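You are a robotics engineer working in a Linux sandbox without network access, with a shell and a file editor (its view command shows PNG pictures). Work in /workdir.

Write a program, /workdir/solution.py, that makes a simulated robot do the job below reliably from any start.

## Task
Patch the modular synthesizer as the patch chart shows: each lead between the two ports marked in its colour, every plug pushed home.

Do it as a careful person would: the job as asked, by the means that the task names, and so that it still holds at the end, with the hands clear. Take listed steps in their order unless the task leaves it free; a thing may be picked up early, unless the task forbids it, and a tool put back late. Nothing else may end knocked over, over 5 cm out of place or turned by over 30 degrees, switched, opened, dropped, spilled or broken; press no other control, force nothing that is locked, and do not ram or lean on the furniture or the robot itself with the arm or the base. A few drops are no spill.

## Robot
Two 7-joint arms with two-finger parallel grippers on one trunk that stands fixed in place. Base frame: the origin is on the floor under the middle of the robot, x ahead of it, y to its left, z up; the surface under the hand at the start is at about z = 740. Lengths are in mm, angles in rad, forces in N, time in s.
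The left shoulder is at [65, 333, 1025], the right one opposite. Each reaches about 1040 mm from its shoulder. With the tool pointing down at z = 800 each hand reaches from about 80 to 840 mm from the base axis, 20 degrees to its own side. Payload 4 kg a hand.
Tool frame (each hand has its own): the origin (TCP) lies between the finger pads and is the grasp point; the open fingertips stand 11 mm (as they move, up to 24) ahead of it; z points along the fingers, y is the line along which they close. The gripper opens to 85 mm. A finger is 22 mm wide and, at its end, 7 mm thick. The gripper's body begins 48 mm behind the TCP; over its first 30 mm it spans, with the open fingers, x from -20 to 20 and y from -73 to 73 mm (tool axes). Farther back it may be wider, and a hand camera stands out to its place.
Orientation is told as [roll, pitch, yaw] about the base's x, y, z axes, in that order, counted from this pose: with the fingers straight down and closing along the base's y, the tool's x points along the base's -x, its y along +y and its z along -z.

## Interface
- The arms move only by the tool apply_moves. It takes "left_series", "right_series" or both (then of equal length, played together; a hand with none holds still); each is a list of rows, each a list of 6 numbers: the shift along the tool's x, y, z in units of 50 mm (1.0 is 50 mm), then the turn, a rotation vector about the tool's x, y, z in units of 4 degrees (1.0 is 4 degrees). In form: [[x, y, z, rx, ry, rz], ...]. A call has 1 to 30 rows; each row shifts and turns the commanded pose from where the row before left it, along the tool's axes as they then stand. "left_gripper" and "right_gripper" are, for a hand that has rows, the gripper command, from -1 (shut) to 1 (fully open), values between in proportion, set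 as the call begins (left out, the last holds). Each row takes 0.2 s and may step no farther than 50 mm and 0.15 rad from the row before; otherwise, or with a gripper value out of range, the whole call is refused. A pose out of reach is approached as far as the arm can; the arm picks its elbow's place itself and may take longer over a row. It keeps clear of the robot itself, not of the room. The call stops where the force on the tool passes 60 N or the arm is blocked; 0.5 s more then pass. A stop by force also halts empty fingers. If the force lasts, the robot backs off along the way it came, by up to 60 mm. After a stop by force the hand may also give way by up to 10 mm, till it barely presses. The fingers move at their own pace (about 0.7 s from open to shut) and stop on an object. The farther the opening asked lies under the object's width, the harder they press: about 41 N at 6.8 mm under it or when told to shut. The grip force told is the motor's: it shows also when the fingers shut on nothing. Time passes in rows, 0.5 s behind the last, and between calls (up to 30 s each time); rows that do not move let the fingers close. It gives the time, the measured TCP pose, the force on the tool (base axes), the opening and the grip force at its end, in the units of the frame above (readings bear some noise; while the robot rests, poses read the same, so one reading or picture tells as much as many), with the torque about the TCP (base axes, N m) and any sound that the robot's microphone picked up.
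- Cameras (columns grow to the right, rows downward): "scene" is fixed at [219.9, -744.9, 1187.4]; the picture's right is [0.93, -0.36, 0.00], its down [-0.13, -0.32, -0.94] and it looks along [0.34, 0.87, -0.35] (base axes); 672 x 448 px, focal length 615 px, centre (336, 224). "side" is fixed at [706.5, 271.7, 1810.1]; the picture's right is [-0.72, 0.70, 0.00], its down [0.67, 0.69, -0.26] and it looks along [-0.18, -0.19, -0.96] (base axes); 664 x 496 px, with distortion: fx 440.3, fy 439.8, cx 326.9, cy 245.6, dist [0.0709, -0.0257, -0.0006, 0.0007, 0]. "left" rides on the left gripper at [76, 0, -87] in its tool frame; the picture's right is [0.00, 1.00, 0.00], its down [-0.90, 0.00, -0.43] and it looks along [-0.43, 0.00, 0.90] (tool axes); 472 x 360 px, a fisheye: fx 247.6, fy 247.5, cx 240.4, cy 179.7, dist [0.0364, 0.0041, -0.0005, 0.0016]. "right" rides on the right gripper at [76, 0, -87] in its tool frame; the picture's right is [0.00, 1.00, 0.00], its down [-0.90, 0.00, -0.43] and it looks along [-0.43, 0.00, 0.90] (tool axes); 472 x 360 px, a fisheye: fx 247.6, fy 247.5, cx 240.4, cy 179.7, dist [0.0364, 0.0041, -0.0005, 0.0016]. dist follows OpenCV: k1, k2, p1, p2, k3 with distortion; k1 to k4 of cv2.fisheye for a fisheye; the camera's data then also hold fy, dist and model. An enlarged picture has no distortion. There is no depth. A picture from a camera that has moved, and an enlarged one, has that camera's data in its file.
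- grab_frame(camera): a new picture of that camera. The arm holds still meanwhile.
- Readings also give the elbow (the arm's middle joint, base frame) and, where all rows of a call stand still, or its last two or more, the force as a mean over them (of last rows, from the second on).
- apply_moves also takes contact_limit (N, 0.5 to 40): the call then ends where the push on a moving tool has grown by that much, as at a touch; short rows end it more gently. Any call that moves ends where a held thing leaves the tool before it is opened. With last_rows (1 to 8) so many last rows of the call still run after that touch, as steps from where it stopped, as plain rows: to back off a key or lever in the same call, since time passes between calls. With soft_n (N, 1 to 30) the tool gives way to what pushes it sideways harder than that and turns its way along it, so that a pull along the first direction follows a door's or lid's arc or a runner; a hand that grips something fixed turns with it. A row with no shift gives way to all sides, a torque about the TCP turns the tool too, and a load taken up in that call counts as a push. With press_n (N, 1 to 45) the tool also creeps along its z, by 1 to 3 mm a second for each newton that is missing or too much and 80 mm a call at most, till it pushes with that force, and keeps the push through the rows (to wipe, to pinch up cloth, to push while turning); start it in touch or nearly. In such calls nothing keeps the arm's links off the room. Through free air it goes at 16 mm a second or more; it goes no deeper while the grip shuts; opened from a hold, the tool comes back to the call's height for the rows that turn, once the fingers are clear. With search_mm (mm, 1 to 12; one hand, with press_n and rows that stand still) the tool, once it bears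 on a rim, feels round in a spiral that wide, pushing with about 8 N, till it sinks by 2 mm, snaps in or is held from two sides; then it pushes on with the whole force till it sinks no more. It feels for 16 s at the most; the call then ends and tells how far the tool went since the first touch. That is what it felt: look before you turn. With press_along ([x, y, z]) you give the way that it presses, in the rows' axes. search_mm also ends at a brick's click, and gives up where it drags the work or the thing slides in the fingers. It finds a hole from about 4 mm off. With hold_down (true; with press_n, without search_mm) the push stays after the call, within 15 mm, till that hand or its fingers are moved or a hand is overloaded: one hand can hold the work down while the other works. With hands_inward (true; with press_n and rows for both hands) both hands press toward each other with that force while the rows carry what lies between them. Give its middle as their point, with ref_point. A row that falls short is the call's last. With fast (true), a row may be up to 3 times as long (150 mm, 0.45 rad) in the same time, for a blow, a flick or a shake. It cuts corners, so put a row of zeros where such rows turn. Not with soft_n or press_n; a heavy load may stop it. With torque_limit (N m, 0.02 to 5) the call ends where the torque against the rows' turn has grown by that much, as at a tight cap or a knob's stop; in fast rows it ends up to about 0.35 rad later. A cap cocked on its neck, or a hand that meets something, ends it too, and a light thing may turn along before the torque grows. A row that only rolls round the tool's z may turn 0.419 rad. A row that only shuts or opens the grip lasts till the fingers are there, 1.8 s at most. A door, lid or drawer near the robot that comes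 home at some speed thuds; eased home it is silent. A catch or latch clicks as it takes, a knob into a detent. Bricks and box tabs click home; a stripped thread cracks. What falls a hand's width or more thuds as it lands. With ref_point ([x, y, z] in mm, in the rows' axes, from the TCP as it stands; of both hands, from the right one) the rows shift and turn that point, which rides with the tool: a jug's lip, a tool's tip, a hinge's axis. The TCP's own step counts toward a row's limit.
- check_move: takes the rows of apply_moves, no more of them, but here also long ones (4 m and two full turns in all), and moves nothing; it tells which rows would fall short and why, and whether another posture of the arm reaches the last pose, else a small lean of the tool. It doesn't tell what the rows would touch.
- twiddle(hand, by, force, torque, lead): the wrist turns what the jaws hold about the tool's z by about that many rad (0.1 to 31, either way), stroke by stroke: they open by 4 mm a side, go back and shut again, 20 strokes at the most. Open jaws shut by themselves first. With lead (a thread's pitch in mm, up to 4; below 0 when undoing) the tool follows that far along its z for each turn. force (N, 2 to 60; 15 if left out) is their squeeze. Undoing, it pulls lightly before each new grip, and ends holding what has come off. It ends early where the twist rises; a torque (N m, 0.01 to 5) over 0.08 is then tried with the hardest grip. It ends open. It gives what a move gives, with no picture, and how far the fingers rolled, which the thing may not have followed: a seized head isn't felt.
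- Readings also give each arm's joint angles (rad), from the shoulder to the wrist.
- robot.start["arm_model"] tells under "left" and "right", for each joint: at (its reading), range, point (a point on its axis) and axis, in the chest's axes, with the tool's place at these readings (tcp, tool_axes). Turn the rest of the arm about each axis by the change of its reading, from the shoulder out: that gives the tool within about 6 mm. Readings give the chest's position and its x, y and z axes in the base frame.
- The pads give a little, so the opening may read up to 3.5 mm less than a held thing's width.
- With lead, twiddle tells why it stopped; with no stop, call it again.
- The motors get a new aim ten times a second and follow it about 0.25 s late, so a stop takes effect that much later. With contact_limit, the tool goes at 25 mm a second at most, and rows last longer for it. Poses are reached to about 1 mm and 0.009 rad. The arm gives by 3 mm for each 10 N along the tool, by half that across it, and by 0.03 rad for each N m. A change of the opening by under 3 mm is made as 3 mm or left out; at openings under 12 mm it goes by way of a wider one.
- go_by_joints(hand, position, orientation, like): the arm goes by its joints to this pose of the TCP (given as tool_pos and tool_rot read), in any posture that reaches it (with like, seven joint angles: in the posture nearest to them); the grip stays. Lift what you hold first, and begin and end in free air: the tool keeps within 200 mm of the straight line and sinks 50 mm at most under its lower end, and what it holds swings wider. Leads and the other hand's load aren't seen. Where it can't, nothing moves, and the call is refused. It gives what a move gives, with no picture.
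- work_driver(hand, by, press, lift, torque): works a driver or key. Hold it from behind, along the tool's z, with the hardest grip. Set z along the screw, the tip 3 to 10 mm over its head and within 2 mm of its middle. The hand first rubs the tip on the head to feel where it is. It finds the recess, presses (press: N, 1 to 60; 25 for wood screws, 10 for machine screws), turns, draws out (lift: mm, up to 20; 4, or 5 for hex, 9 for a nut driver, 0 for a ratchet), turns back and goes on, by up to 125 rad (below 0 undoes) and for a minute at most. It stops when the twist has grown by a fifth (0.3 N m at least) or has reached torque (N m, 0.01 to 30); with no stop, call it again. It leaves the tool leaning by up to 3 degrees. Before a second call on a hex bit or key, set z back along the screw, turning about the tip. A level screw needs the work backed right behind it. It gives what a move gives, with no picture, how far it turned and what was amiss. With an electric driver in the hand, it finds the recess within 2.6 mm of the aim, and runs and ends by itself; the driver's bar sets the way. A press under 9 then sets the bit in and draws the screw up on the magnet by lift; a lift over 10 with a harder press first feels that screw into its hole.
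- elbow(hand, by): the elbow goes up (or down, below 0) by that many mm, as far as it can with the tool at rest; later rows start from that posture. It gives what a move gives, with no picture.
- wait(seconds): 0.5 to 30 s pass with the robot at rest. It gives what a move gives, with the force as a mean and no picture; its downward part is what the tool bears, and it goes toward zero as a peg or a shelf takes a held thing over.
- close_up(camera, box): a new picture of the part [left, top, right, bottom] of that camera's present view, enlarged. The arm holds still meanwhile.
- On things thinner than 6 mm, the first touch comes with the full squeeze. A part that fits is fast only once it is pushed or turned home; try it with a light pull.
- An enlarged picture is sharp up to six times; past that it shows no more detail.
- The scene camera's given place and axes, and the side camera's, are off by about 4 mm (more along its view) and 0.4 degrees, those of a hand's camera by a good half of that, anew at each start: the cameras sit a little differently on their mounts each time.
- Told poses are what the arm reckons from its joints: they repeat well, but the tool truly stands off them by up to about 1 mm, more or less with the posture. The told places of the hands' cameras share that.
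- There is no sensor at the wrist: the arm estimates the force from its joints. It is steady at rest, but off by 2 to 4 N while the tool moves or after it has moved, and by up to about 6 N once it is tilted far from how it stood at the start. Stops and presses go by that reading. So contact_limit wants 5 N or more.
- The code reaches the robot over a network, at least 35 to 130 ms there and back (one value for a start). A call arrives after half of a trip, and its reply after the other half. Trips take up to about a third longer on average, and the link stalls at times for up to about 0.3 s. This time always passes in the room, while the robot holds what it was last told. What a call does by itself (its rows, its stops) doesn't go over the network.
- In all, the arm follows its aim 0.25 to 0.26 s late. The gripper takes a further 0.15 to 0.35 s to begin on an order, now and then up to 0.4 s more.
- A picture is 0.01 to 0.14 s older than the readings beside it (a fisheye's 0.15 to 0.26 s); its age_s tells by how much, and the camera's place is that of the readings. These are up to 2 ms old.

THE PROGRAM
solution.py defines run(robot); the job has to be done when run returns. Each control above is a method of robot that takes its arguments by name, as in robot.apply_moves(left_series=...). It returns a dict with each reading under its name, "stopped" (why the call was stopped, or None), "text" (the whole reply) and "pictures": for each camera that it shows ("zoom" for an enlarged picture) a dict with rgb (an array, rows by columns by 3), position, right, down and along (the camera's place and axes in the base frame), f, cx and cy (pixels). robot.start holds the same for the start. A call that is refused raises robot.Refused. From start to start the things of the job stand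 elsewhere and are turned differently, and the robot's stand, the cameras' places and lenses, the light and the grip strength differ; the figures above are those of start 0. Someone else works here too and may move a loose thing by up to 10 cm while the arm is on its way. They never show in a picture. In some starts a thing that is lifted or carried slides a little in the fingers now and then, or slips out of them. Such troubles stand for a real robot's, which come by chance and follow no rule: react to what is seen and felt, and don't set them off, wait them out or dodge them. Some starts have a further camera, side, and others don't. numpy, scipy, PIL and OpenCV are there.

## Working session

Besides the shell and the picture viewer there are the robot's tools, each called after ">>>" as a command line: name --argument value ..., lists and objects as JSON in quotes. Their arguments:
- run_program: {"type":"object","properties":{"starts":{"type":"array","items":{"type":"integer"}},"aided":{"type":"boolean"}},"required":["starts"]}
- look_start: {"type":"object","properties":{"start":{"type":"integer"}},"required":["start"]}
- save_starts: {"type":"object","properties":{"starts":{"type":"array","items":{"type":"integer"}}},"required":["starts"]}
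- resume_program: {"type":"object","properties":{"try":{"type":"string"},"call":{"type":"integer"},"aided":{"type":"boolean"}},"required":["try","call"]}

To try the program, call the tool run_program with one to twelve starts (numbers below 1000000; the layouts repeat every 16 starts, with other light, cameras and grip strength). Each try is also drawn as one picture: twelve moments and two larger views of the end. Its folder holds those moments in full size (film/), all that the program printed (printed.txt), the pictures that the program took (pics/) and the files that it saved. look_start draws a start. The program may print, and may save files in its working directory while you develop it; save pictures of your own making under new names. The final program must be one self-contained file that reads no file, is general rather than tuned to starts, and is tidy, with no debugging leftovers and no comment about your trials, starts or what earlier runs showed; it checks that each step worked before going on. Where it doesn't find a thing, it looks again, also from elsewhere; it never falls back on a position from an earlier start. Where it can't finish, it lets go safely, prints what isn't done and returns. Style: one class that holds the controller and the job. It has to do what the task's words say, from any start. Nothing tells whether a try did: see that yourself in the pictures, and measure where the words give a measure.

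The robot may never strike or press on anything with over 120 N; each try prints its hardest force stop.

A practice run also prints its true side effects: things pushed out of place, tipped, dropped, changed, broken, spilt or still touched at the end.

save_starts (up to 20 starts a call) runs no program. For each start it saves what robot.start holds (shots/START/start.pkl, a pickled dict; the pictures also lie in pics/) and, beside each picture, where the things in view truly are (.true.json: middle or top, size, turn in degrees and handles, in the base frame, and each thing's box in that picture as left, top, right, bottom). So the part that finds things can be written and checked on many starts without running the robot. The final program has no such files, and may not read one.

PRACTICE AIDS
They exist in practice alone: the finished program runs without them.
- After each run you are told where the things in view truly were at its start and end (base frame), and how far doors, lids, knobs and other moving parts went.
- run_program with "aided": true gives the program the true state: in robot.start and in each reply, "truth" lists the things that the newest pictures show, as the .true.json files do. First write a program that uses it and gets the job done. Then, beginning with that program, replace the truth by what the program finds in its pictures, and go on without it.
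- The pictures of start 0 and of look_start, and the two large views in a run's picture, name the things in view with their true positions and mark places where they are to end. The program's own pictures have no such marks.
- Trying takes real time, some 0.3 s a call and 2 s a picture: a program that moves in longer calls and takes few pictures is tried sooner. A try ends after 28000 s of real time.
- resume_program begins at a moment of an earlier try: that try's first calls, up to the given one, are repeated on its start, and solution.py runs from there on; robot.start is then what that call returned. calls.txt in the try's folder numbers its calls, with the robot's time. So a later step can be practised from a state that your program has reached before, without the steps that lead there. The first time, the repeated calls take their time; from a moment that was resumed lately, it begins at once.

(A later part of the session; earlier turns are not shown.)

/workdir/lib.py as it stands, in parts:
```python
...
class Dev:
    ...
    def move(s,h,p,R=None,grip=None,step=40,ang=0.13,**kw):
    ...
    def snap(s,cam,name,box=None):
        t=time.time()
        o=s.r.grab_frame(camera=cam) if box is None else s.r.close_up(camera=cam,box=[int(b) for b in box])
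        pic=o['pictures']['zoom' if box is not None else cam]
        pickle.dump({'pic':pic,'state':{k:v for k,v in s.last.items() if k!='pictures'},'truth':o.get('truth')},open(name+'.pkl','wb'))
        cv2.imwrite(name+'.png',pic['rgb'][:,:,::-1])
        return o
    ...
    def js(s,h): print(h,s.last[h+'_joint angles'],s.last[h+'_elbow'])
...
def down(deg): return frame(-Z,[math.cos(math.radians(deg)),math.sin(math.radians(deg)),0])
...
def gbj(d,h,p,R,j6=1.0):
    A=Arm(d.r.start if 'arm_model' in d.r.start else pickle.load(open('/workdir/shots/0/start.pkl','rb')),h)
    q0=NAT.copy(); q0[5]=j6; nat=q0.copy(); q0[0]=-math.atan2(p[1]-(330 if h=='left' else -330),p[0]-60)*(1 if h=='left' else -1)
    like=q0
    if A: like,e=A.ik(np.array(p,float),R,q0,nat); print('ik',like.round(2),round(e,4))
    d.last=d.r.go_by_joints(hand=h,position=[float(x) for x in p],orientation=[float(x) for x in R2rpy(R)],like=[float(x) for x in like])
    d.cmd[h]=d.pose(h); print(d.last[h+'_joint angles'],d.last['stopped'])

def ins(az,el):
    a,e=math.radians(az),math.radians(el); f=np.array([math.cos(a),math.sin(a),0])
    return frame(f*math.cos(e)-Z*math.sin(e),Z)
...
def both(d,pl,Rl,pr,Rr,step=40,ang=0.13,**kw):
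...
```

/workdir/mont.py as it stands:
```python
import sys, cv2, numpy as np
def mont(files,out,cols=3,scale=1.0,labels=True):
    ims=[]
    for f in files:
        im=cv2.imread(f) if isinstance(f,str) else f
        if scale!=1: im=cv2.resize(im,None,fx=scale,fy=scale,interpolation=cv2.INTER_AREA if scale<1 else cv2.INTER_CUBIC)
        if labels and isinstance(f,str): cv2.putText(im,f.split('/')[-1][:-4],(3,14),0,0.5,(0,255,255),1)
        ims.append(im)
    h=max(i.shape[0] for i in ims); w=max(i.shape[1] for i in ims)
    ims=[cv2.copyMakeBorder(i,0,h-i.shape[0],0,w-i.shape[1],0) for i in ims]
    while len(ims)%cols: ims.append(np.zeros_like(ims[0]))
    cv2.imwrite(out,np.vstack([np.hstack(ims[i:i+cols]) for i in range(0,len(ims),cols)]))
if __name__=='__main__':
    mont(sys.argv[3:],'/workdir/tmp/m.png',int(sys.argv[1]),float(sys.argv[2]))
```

View /workdir/tmp/m.png

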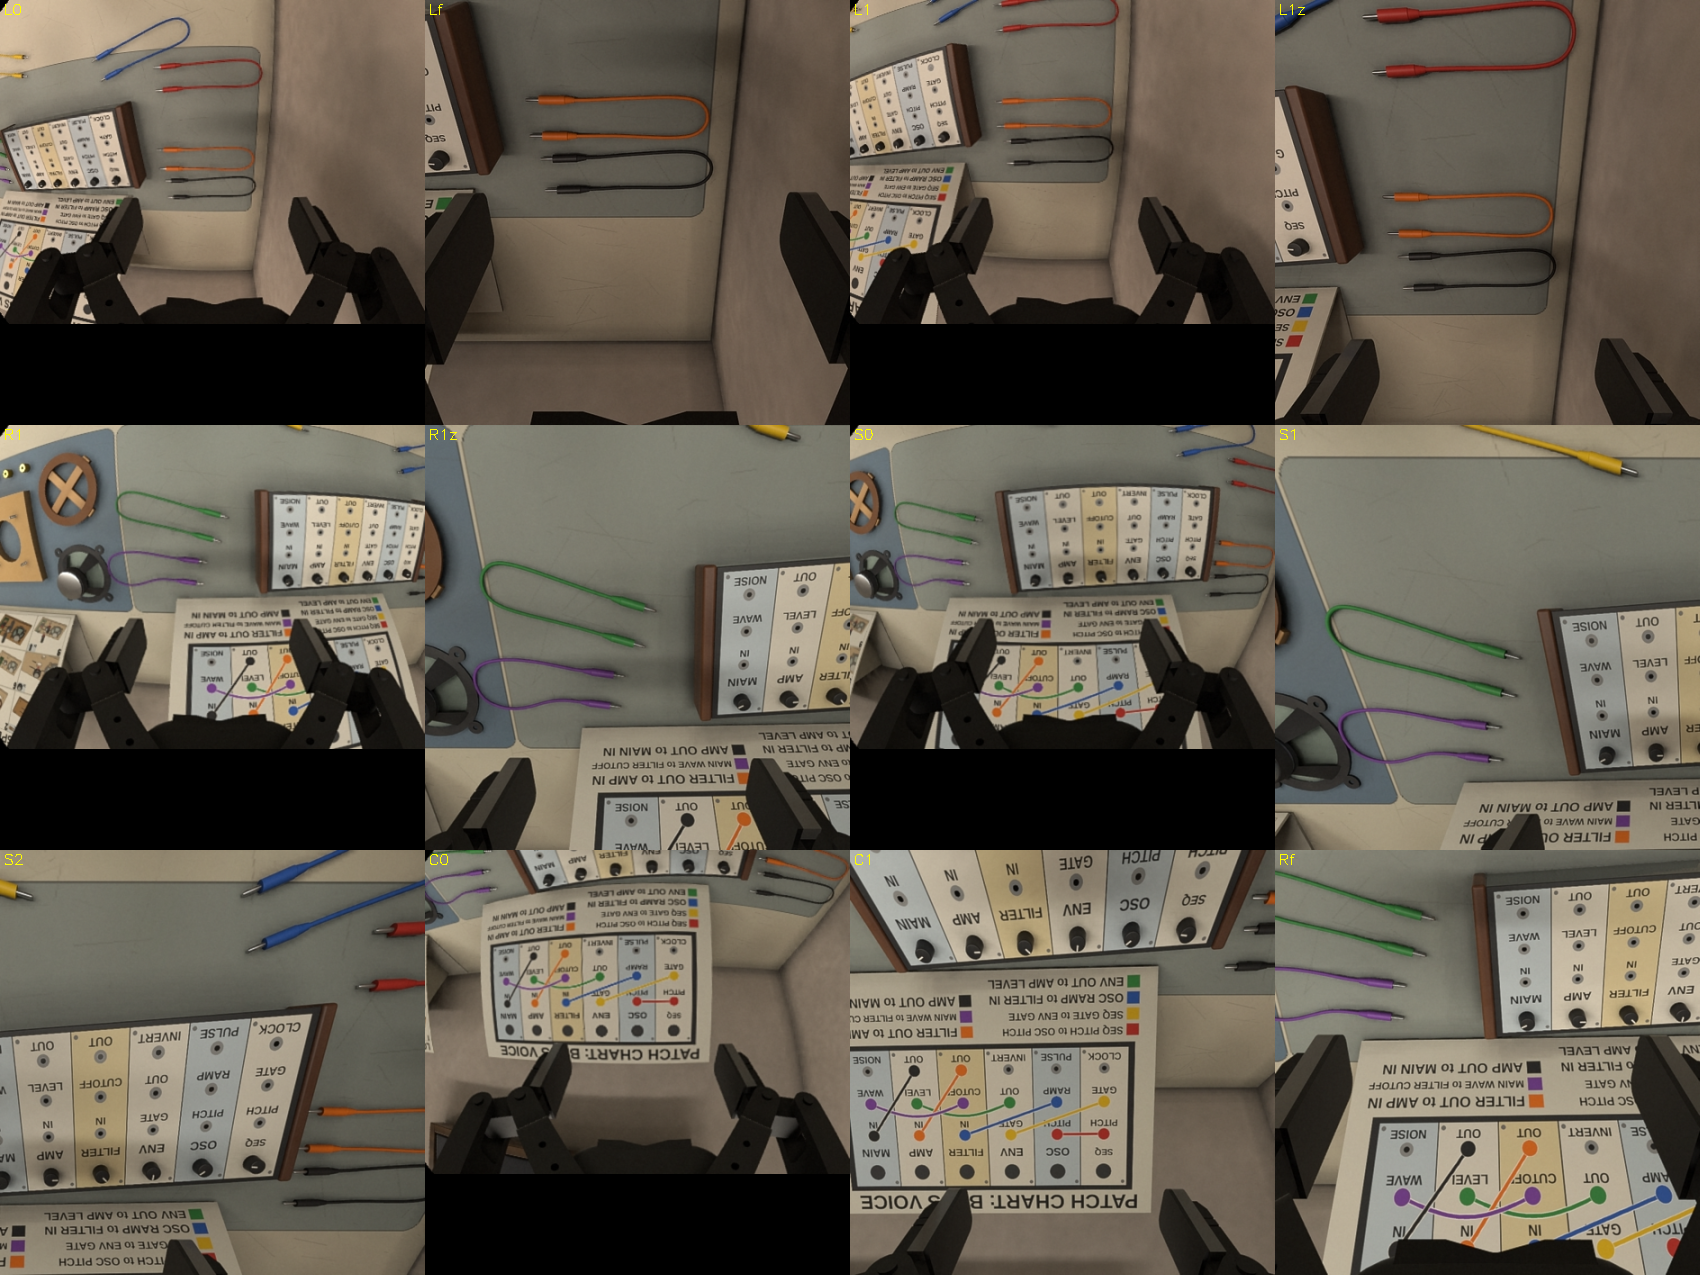

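```bash
cd /workdir && for r in 011 012 013; do echo "== $r"; sed -n '/^def run/,$p' runs/${r}_start0/solution.py | cut -c1-220; done | head -90
cat > exp.py <<'E'
def run(robot):
    d=Dev(robot); D=down(180)
    both(d,[450,300,1080],D,[450,-150,1080],D,step=48)
    gbj(d,'right',[450,-150,1080],down(-90)); gbj(d,'left',[450,300,1080],down(90))
    both(d,[600,330,1000],down(90),[600,-100,1000],down(-90),step=48)
    for h in('left','right'):
        c=h[0].upper(); d.snap(h,c+'0'); d.snap(h,c+'a',[20,0,260,240]); d.snap(h,c+'b',[220,0,460,240]); d.snap(h,c+'f',[130,190,350,300])
    both(d,[560,160,1000],ins(0,75),[450,-200,1080],down(-90),step=48)
    d.snap('left','S0'); d.snap('left','S1',[90,0,390,230])
    d.move('left',[560,140,1000],ins(0,28),step=48); d.js('left')
    d.snap('left','C0'); d.snap('left','C1',[100,0,380,240])
E
cat lib.py exp.py > solution.py
```

```text
== 011
def run(robot):
    d=Dev(robot); t0=time.time(); sc=pickle.load(open('/workdir/shots/0/start.pkl','rb'))['pictures']['scene']
    Rl=ins(-25,45); pl=np.array([582.45,224.2,823.8]); J=jack0(0,1)
    base=pl.copy()
    for k,off in enumerate([[0,0],[0,0],[1,0],[0,-1.5],[-2.5,0]]):
        d.move('left',base+[off[0],off[1],7],Rl); d.say('start')
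        d.last=robot.apply_moves(left_series=[[0]*6]*5,press_n=20,search_mm=5,press_along=[float(x) for x in Rl.T@-Z]); d.say('search'); print(extra(d.last), d.last['left_tool_rot'],d.last['left_moment'])
        d.cmd['left']=d.pose('left')
        o=d.snap('scene',f'a{k}',boxof(sc,[J+[0,0,50],J-[0,0,20]],10)); print(truth(o,'yellow plug'))
        p=d.pose('left')[0]
        if k==0:
            base[:2]=p[:2]
            for z in range(2,22,2):
                d.last=robot.apply_moves(left_series=[[float(x) for x in Rl.T@Z*2/50]+[0,0,0]]); print(z,np.round(d.last['left_tool_pos']-p,1),d.last['left_wrist_force'],extra(d.last))
            d.cmd['left']=d.pose('left')
        d.move('left',[p[0],p[1],base[2]+9],Rl,step=5)
        o=d.snap('scene',f'b{k}',boxof(sc,[J+[0,0,50],J-[0,0,20]],10)); print(truth(o,'yellow plug'))
== 012
def run(robot):
    d=Dev(robot); t0=time.time(); sc=pickle.load(open('/workdir/shots/0/start.pkl','rb'))['pictures']['scene']
    J=jack0(0,1)
    p,R=d.pose('left')
    def steps(zs,tag):
        for z in zs:
            d.last=robot.apply_moves(left_series=[[float(x) for x in R.T@Z*z/50]+[0,0,0]]); L=d.last; print(tag,np.round(L['left_tool_pos']-p,1),L['left_tool_rot'],L['left_wrist_force'],extra(L))
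            if abs(L['left_wrist_force'][2])>38: break
    steps([-2]*10,'push')
    o=d.snap('scene','a0',boxof(sc,[J+[0,0,50],J-[0,0,20]],10)); print(truth(o,'yellow plug'))
    steps([2]*14,'pull')
    o=d.snap('scene','a1',boxof(sc,[J+[0,0,50],J-[0,0,20]],10)); print(truth(o,'yellow plug'))
== 013
def run(robot):
    d=Dev(robot); t0=time.time(); sc=pickle.load(open('/workdir/shots/0/start.pkl','rb'))['pictures']['scene']
    J=jack0(0,1)
    p,R=d.pose('left'); tip=p+R@[-16,0,33.]
    R2=R@rot([0,1,0],-3.5); print(R2rpy(R2))
    d.move('left',tip-R2@[-16,0,33.]+[0,0,1],R2); d.say('straight'); R=R2
    o=d.snap('scene','a0',boxof(sc,[J+[0,0,50],J-[0,0,20]],10)); print(truth(o,'yellow plug'))
    def steps(zs,tag):
        for z in zs:
            d.last=robot.apply_moves(left_series=[[float(x) for x in R.T@Z*z/50]+[0,0,0]]); L=d.last; print(tag,np.round(L['left_tool_pos']-p,1),L['left_tool_rot'],L['left_wrist_force'],extra(L))
            if L['left_wrist_force'][2]>33: break
    steps([-2]*13,'push')
    o=d.snap('scene','a1',boxof(sc,[J+[0,0,50],J-[0,0,20]],10)); print(truth(o,'yellow plug'))
    steps([3]*12,'pull')
    o=d.snap('scene','a2',boxof(sc,[J+[0,0,50],J-[0,0,20]],10)); print(truth(o,'yellow plug'))
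```

>>> run_program --starts '[32,33,34,35]' --aided true

```text
start 32: the program ran to its end; ended at 32 s after 18 calls; force stops 0; side effects: none; picture: runs/016_start32/film.png
truly, at the start (base frame, mm): red lead middle [454.0, 420.0, 742.0]; red plug middle [481.0, 329.0, 744.0], turned 65.0 degrees; red plug middle [516.0, 348.0, 744.0], turned 172.0 degrees; yellow lead middle [516.0, -204.0, 742.0]; yellow plug middle [447.0, -138.0, 744.0], turned -171.0 degrees; yellow plug middle [480.0, -116.0, 744.0], turned 61.0 degrees; blue lead middle [588.0, 416.0, 742.0]; blue plug middle [570.0, 322.0, 744.0], turned 38.0 degrees; blue plug middle [610.0, 323.0, 744.0], turned 145.0 degrees; green lead middle [624.0, -214.0, 742.0]; green plug middle [604.0, -120.0, 744.0], turned 155.0 degrees; green plug middle [644.0, -120.0, 744.0], turned 27.0 degrees; orange lead middle [664.0, 402.0, 742.0]; orange plug middle [644.0, 309.0, 744.0], turned 43.0 degrees; orange plug middle [684.0, 309.0, 744.0], turned 136.0 degrees; purple lead middle [750.0, -247.0, 742.0]
truly, at the end (base frame, mm): red lead middle [454.0, 420.0, 742.0]; red plug middle [481.0, 329.0, 744.0], turned 65.0 degrees; red plug middle [516.0, 348.0, 744.0], turned 172.0 degrees; yellow lead middle [516.0, -204.0, 742.0]; yellow plug middle [447.0, -138.0, 744.0], turned -171.0 degrees; yellow plug middle [480.0, -116.0, 744.0], turned 61.0 degrees; blue lead middle [588.0, 416.0, 742.0]; blue plug middle [570.0, 322.0, 744.0], turned 38.0 degrees; blue plug middle [610.0, 323.0, 744.0], turned 145.0 degrees; green lead middle [624.0, -214.0, 742.0]; green plug middle [604.0, -120.0, 744.0], turned 155.0 degrees; green plug middle [644.0, -120.0, 744.0], turned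 27.0 degrees; orange lead middle [664.0, 402.0, 742.0]; orange plug middle [644.0, 309.0, 744.0], turned 43.0 degrees; orange plug middle [684.0, 309.0, 744.0], turned 136.0 degrees; purple lead middle [750.0, -247.0, 742.0]
ik [ 0.53  0.28  0.14  1.42 -0.04  1.45 -1.96] 0.0001
[0.539, 0.279, 0.154, 1.419, -0.044, 1.443, -1.953] None
ik [ 0.2   0.19  0.16  1.54 -0.03  1.42 -1.61] 0.0001
[0.202, 0.188, 0.159, 1.538, -0.028, 1.415, -1.618] None
left [0.892, 0.347, 0.246, 2.295, 2.201, 0.661, -2.749] [155.1, 220.8, 1420.0]

start 33: the program ran to its end; ended at 31 s after 18 calls; force stops 0; side effects: none; picture: runs/016_start33/film.png
truly, at the start (base frame, mm): red lead middle [453.0, 412.0, 742.0]; red plug middle [481.0, 320.0, 744.0], turned 47.0 degrees; red plug middle [515.0, 339.0, 745.0], turned -160.0 degrees; yellow lead middle [419.0, -98.0, 742.0]; yellow plug middle [454.0, -9.0, 744.0], turned 121.0 degrees; yellow plug middle [488.0, -32.0, 744.0], turned -8.0 degrees; blue lead middle [544.0, 306.0, 742.0]; blue plug middle [508.0, 215.0, 744.0], turned 61.0 degrees; blue plug middle [548.0, 213.0, 744.0], turned 141.0 degrees; green lead middle [575.0, -259.0, 742.0]; green plug middle [550.0, -166.0, 744.0], turned 158.0 degrees; green plug middle [590.0, -164.0, 744.0], turned 29.0 degrees; orange lead middle [653.0, 430.0, 742.0]; orange plug middle [640.0, 335.0, 744.0], turned 41.0 degrees; orange plug middle [680.0, 338.0, 744.0], turned 148.0 degrees; purple lead middle [760.0, -245.0, 742.0]
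truly, at the end (base frame, mm): red lead middle [453.0, 412.0, 742.0]; red plug middle [481.0, 320.0, 744.0], turned 47.0 degrees; red plug middle [515.0, 339.0, 745.0], turned -160.0 degrees; yellow lead middle [419.0, -98.0, 742.0]; yellow plug middle [454.0, -9.0, 744.0], turned 121.0 degrees; yellow plug middle [488.0, -32.0, 744.0], turned -8.0 degrees; blue lead middle [544.0, 306.0, 742.0]; blue plug middle [508.0, 215.0, 744.0], turned 61.0 degrees; blue plug middle [548.0, 213.0, 744.0], turned 141.0 degrees; green lead middle [575.0, -259.0, 742.0]; green plug middle [550.0, -166.0, 744.0], turned 158.0 degrees; green plug middle [590.0, -164.0, 744.0], turned 29.0 degrees; orange lead middle [653.0, 430.0, 742.0]; orange plug middle [640.0, 335.0, 744.0], turned 41.0 degrees; orange plug middle [680.0, 338.0, 744.0], turned 148.0 degrees; purple lead middle [760.0, -245.0, 742.0]
ik [ 0.53  0.28  0.14  1.42 -0.04  1.45 -1.96] 0.0001
[0.541, 0.279, 0.152, 1.419, -0.04, 1.443, -1.957] None
ik [ 0.2   0.19  0.16  1.54 -0.03  1.42 -1.61] 0.0001
[0.23, 0.192, 0.195, 1.538, -0.037, 1.417, -1.609] None
left [0.888, 0.349, 0.236, 2.297, 2.194, 0.674, -2.742] [155.9, 220.9, 1420.1]

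start 34: the program ran to its end; ended at 33 s after 18 calls; force stops 0; side effects: none; picture: runs/016_start34/film.png
truly, at the start (base frame, mm): red lead middle [496.0, 365.0, 742.0]; red plug middle [427.0, 298.0, 744.0], turned 2.0 degrees; red plug middle [460.0, 276.0, 744.0], turned 110.0 degrees; yellow lead middle [429.0, -204.0, 742.0]; yellow plug middle [431.0, -109.0, 744.0], turned 142.0 degrees; yellow plug middle [470.0, -118.0, 744.0], turned 13.0 degrees; blue lead middle [603.0, 427.0, 742.0]; blue plug middle [578.0, 334.0, 744.0], turned 37.0 degrees; blue plug middle [618.0, 332.0, 744.0], turned 134.0 degrees; green lead middle [629.0, -244.0, 742.0]; green plug middle [602.0, -152.0, 744.0], turned 160.0 degrees; green plug middle [642.0, -149.0, 744.0], turned 31.0 degrees; orange lead middle [668.0, 441.0, 742.0]; orange plug middle [655.0, 350.0, 744.0], turned 19.0 degrees; orange plug middle [695.0, 350.0, 744.0], turned 156.0 degrees; purple lead middle [719.0, -252.0, 742.0]
truly, at the end (base frame, mm): red lead middle [496.0, 365.0, 742.0]; red plug middle [427.0, 298.0, 744.0], turned 2.0 degrees; red plug middle [460.0, 276.0, 744.0], turned 110.0 degrees; yellow lead middle [429.0, -204.0, 742.0]; yellow plug middle [431.0, -109.0, 744.0], turned 142.0 degrees; yellow plug middle [470.0, -118.0, 744.0], turned 13.0 degrees; blue lead middle [603.0, 427.0, 742.0]; blue plug middle [578.0, 334.0, 744.0], turned 37.0 degrees; blue plug middle [618.0, 332.0, 744.0], turned 134.0 degrees; green lead middle [629.0, -244.0, 742.0]; green plug middle [602.0, -152.0, 744.0], turned 160.0 degrees; green plug middle [642.0, -149.0, 744.0], turned 31.0 degrees; orange lead middle [668.0, 441.0, 742.0]; orange plug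 middle [655.0, 350.0, 744.0], turned 19.0 degrees; orange plug middle [695.0, 350.0, 744.0], turned 156.0 degrees; purple lead middle [719.0, -252.0, 742.0]
ik [ 0.53  0.28  0.14  1.42 -0.04  1.45 -1.96] 0.0001
[0.536, 0.281, 0.148, 1.415, -0.042, 1.447, -1.955] None
ik [ 0.2   0.19  0.16  1.54 -0.03  1.42 -1.61] 0.0001
[0.176, 0.19, 0.126, 1.536, -0.023, 1.417, -1.621] None
left [0.895, 0.347, 0.251, 2.29, 2.19, 0.656, -2.738] [154.9, 220.0, 1420.0]

start 35: the program ran to its end; ended at 32 s after 18 calls; force stops 0; side effects: none; picture: runs/016_start35/film.png
truly, at the start (base frame, mm): red lead middle [459.0, 393.0, 742.0]; red plug middle [431.0, 302.0, 744.0], turned 31.0 degrees; red plug middle [470.0, 298.0, 744.0], turned 138.0 degrees; yellow lead middle [577.0, -230.0, 745.0]; yellow plug middle [522.0, -158.0, 744.0], turned -163.0 degrees; yellow plug middle [557.0, -132.0, 745.0], turned -83.0 degrees; blue lead middle [588.0, 402.0, 742.0]; blue plug middle [568.0, 309.0, 744.0], turned 43.0 degrees; blue plug middle [608.0, 309.0, 744.0], turned 136.0 degrees; green lead middle [603.0, -236.0, 742.0]; green plug middle [607.0, -137.0, 744.0], turned 154.0 degrees; green plug middle [644.0, -153.0, 744.0], turned 122.0 degrees; orange lead middle [670.0, 420.0, 742.0]; orange plug middle [639.0, 329.0, 744.0], turned 29.0 degrees; orange plug middle [679.0, 324.0, 744.0], turned 137.0 degrees; purple lead middle [708.0, -249.0, 742.0]
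truly, at the end (base frame, mm): red lead middle [459.0, 393.0, 742.0]; red plug middle [431.0, 302.0, 744.0], turned 31.0 degrees; red plug middle [470.0, 298.0, 744.0], turned 138.0 degrees; yellow lead middle [577.0, -230.0, 745.0]; yellow plug middle [522.0, -158.0, 744.0], turned -163.0 degrees; yellow plug middle [557.0, -132.0, 745.0], turned -83.0 degrees; blue lead middle [588.0, 402.0, 742.0]; blue plug middle [568.0, 309.0, 744.0], turned 43.0 degrees; blue plug middle [608.0, 309.0, 744.0], turned 136.0 degrees; green lead middle [603.0, -236.0, 742.0]; green plug middle [607.0, -137.0, 744.0], turned 154.0 degrees; green plug middle [644.0, -153.0, 744.0], turned 122.0 degrees; orange lead middle [670.0, 420.0, 742.0]; orange plug middle [639.0, 329.0, 744.0], turned 29.0 degrees; orange plug middle [679.0, 324.0, 744.0], turned 137.0 degrees; purple lead middle [708.0, -249.0, 742.0]
ik [ 0.53  0.28  0.14  1.42 -0.04  1.45 -1.96] 0.0001
[0.541, 0.281, 0.152, 1.417, -0.042, 1.445, -1.957] None
ik [ 0.2   0.19  0.16  1.54 -0.03  1.42 -1.61] 0.0001
[0.211, 0.192, 0.171, 1.534, -0.031, 1.421, -1.611] None
left [0.89, 0.349, 0.244, 2.295, 2.204, 0.67, -2.749] [156.0, 221.0, 1419.9]
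```

```bash
cd /workdir; python3 mont.py 4 0.85 runs/016_start35/{L0,La,Lb,Lf,R0,Ra,Rb,Rf,S0,S1,C0,C1}.png
```

```text
(no output)
```

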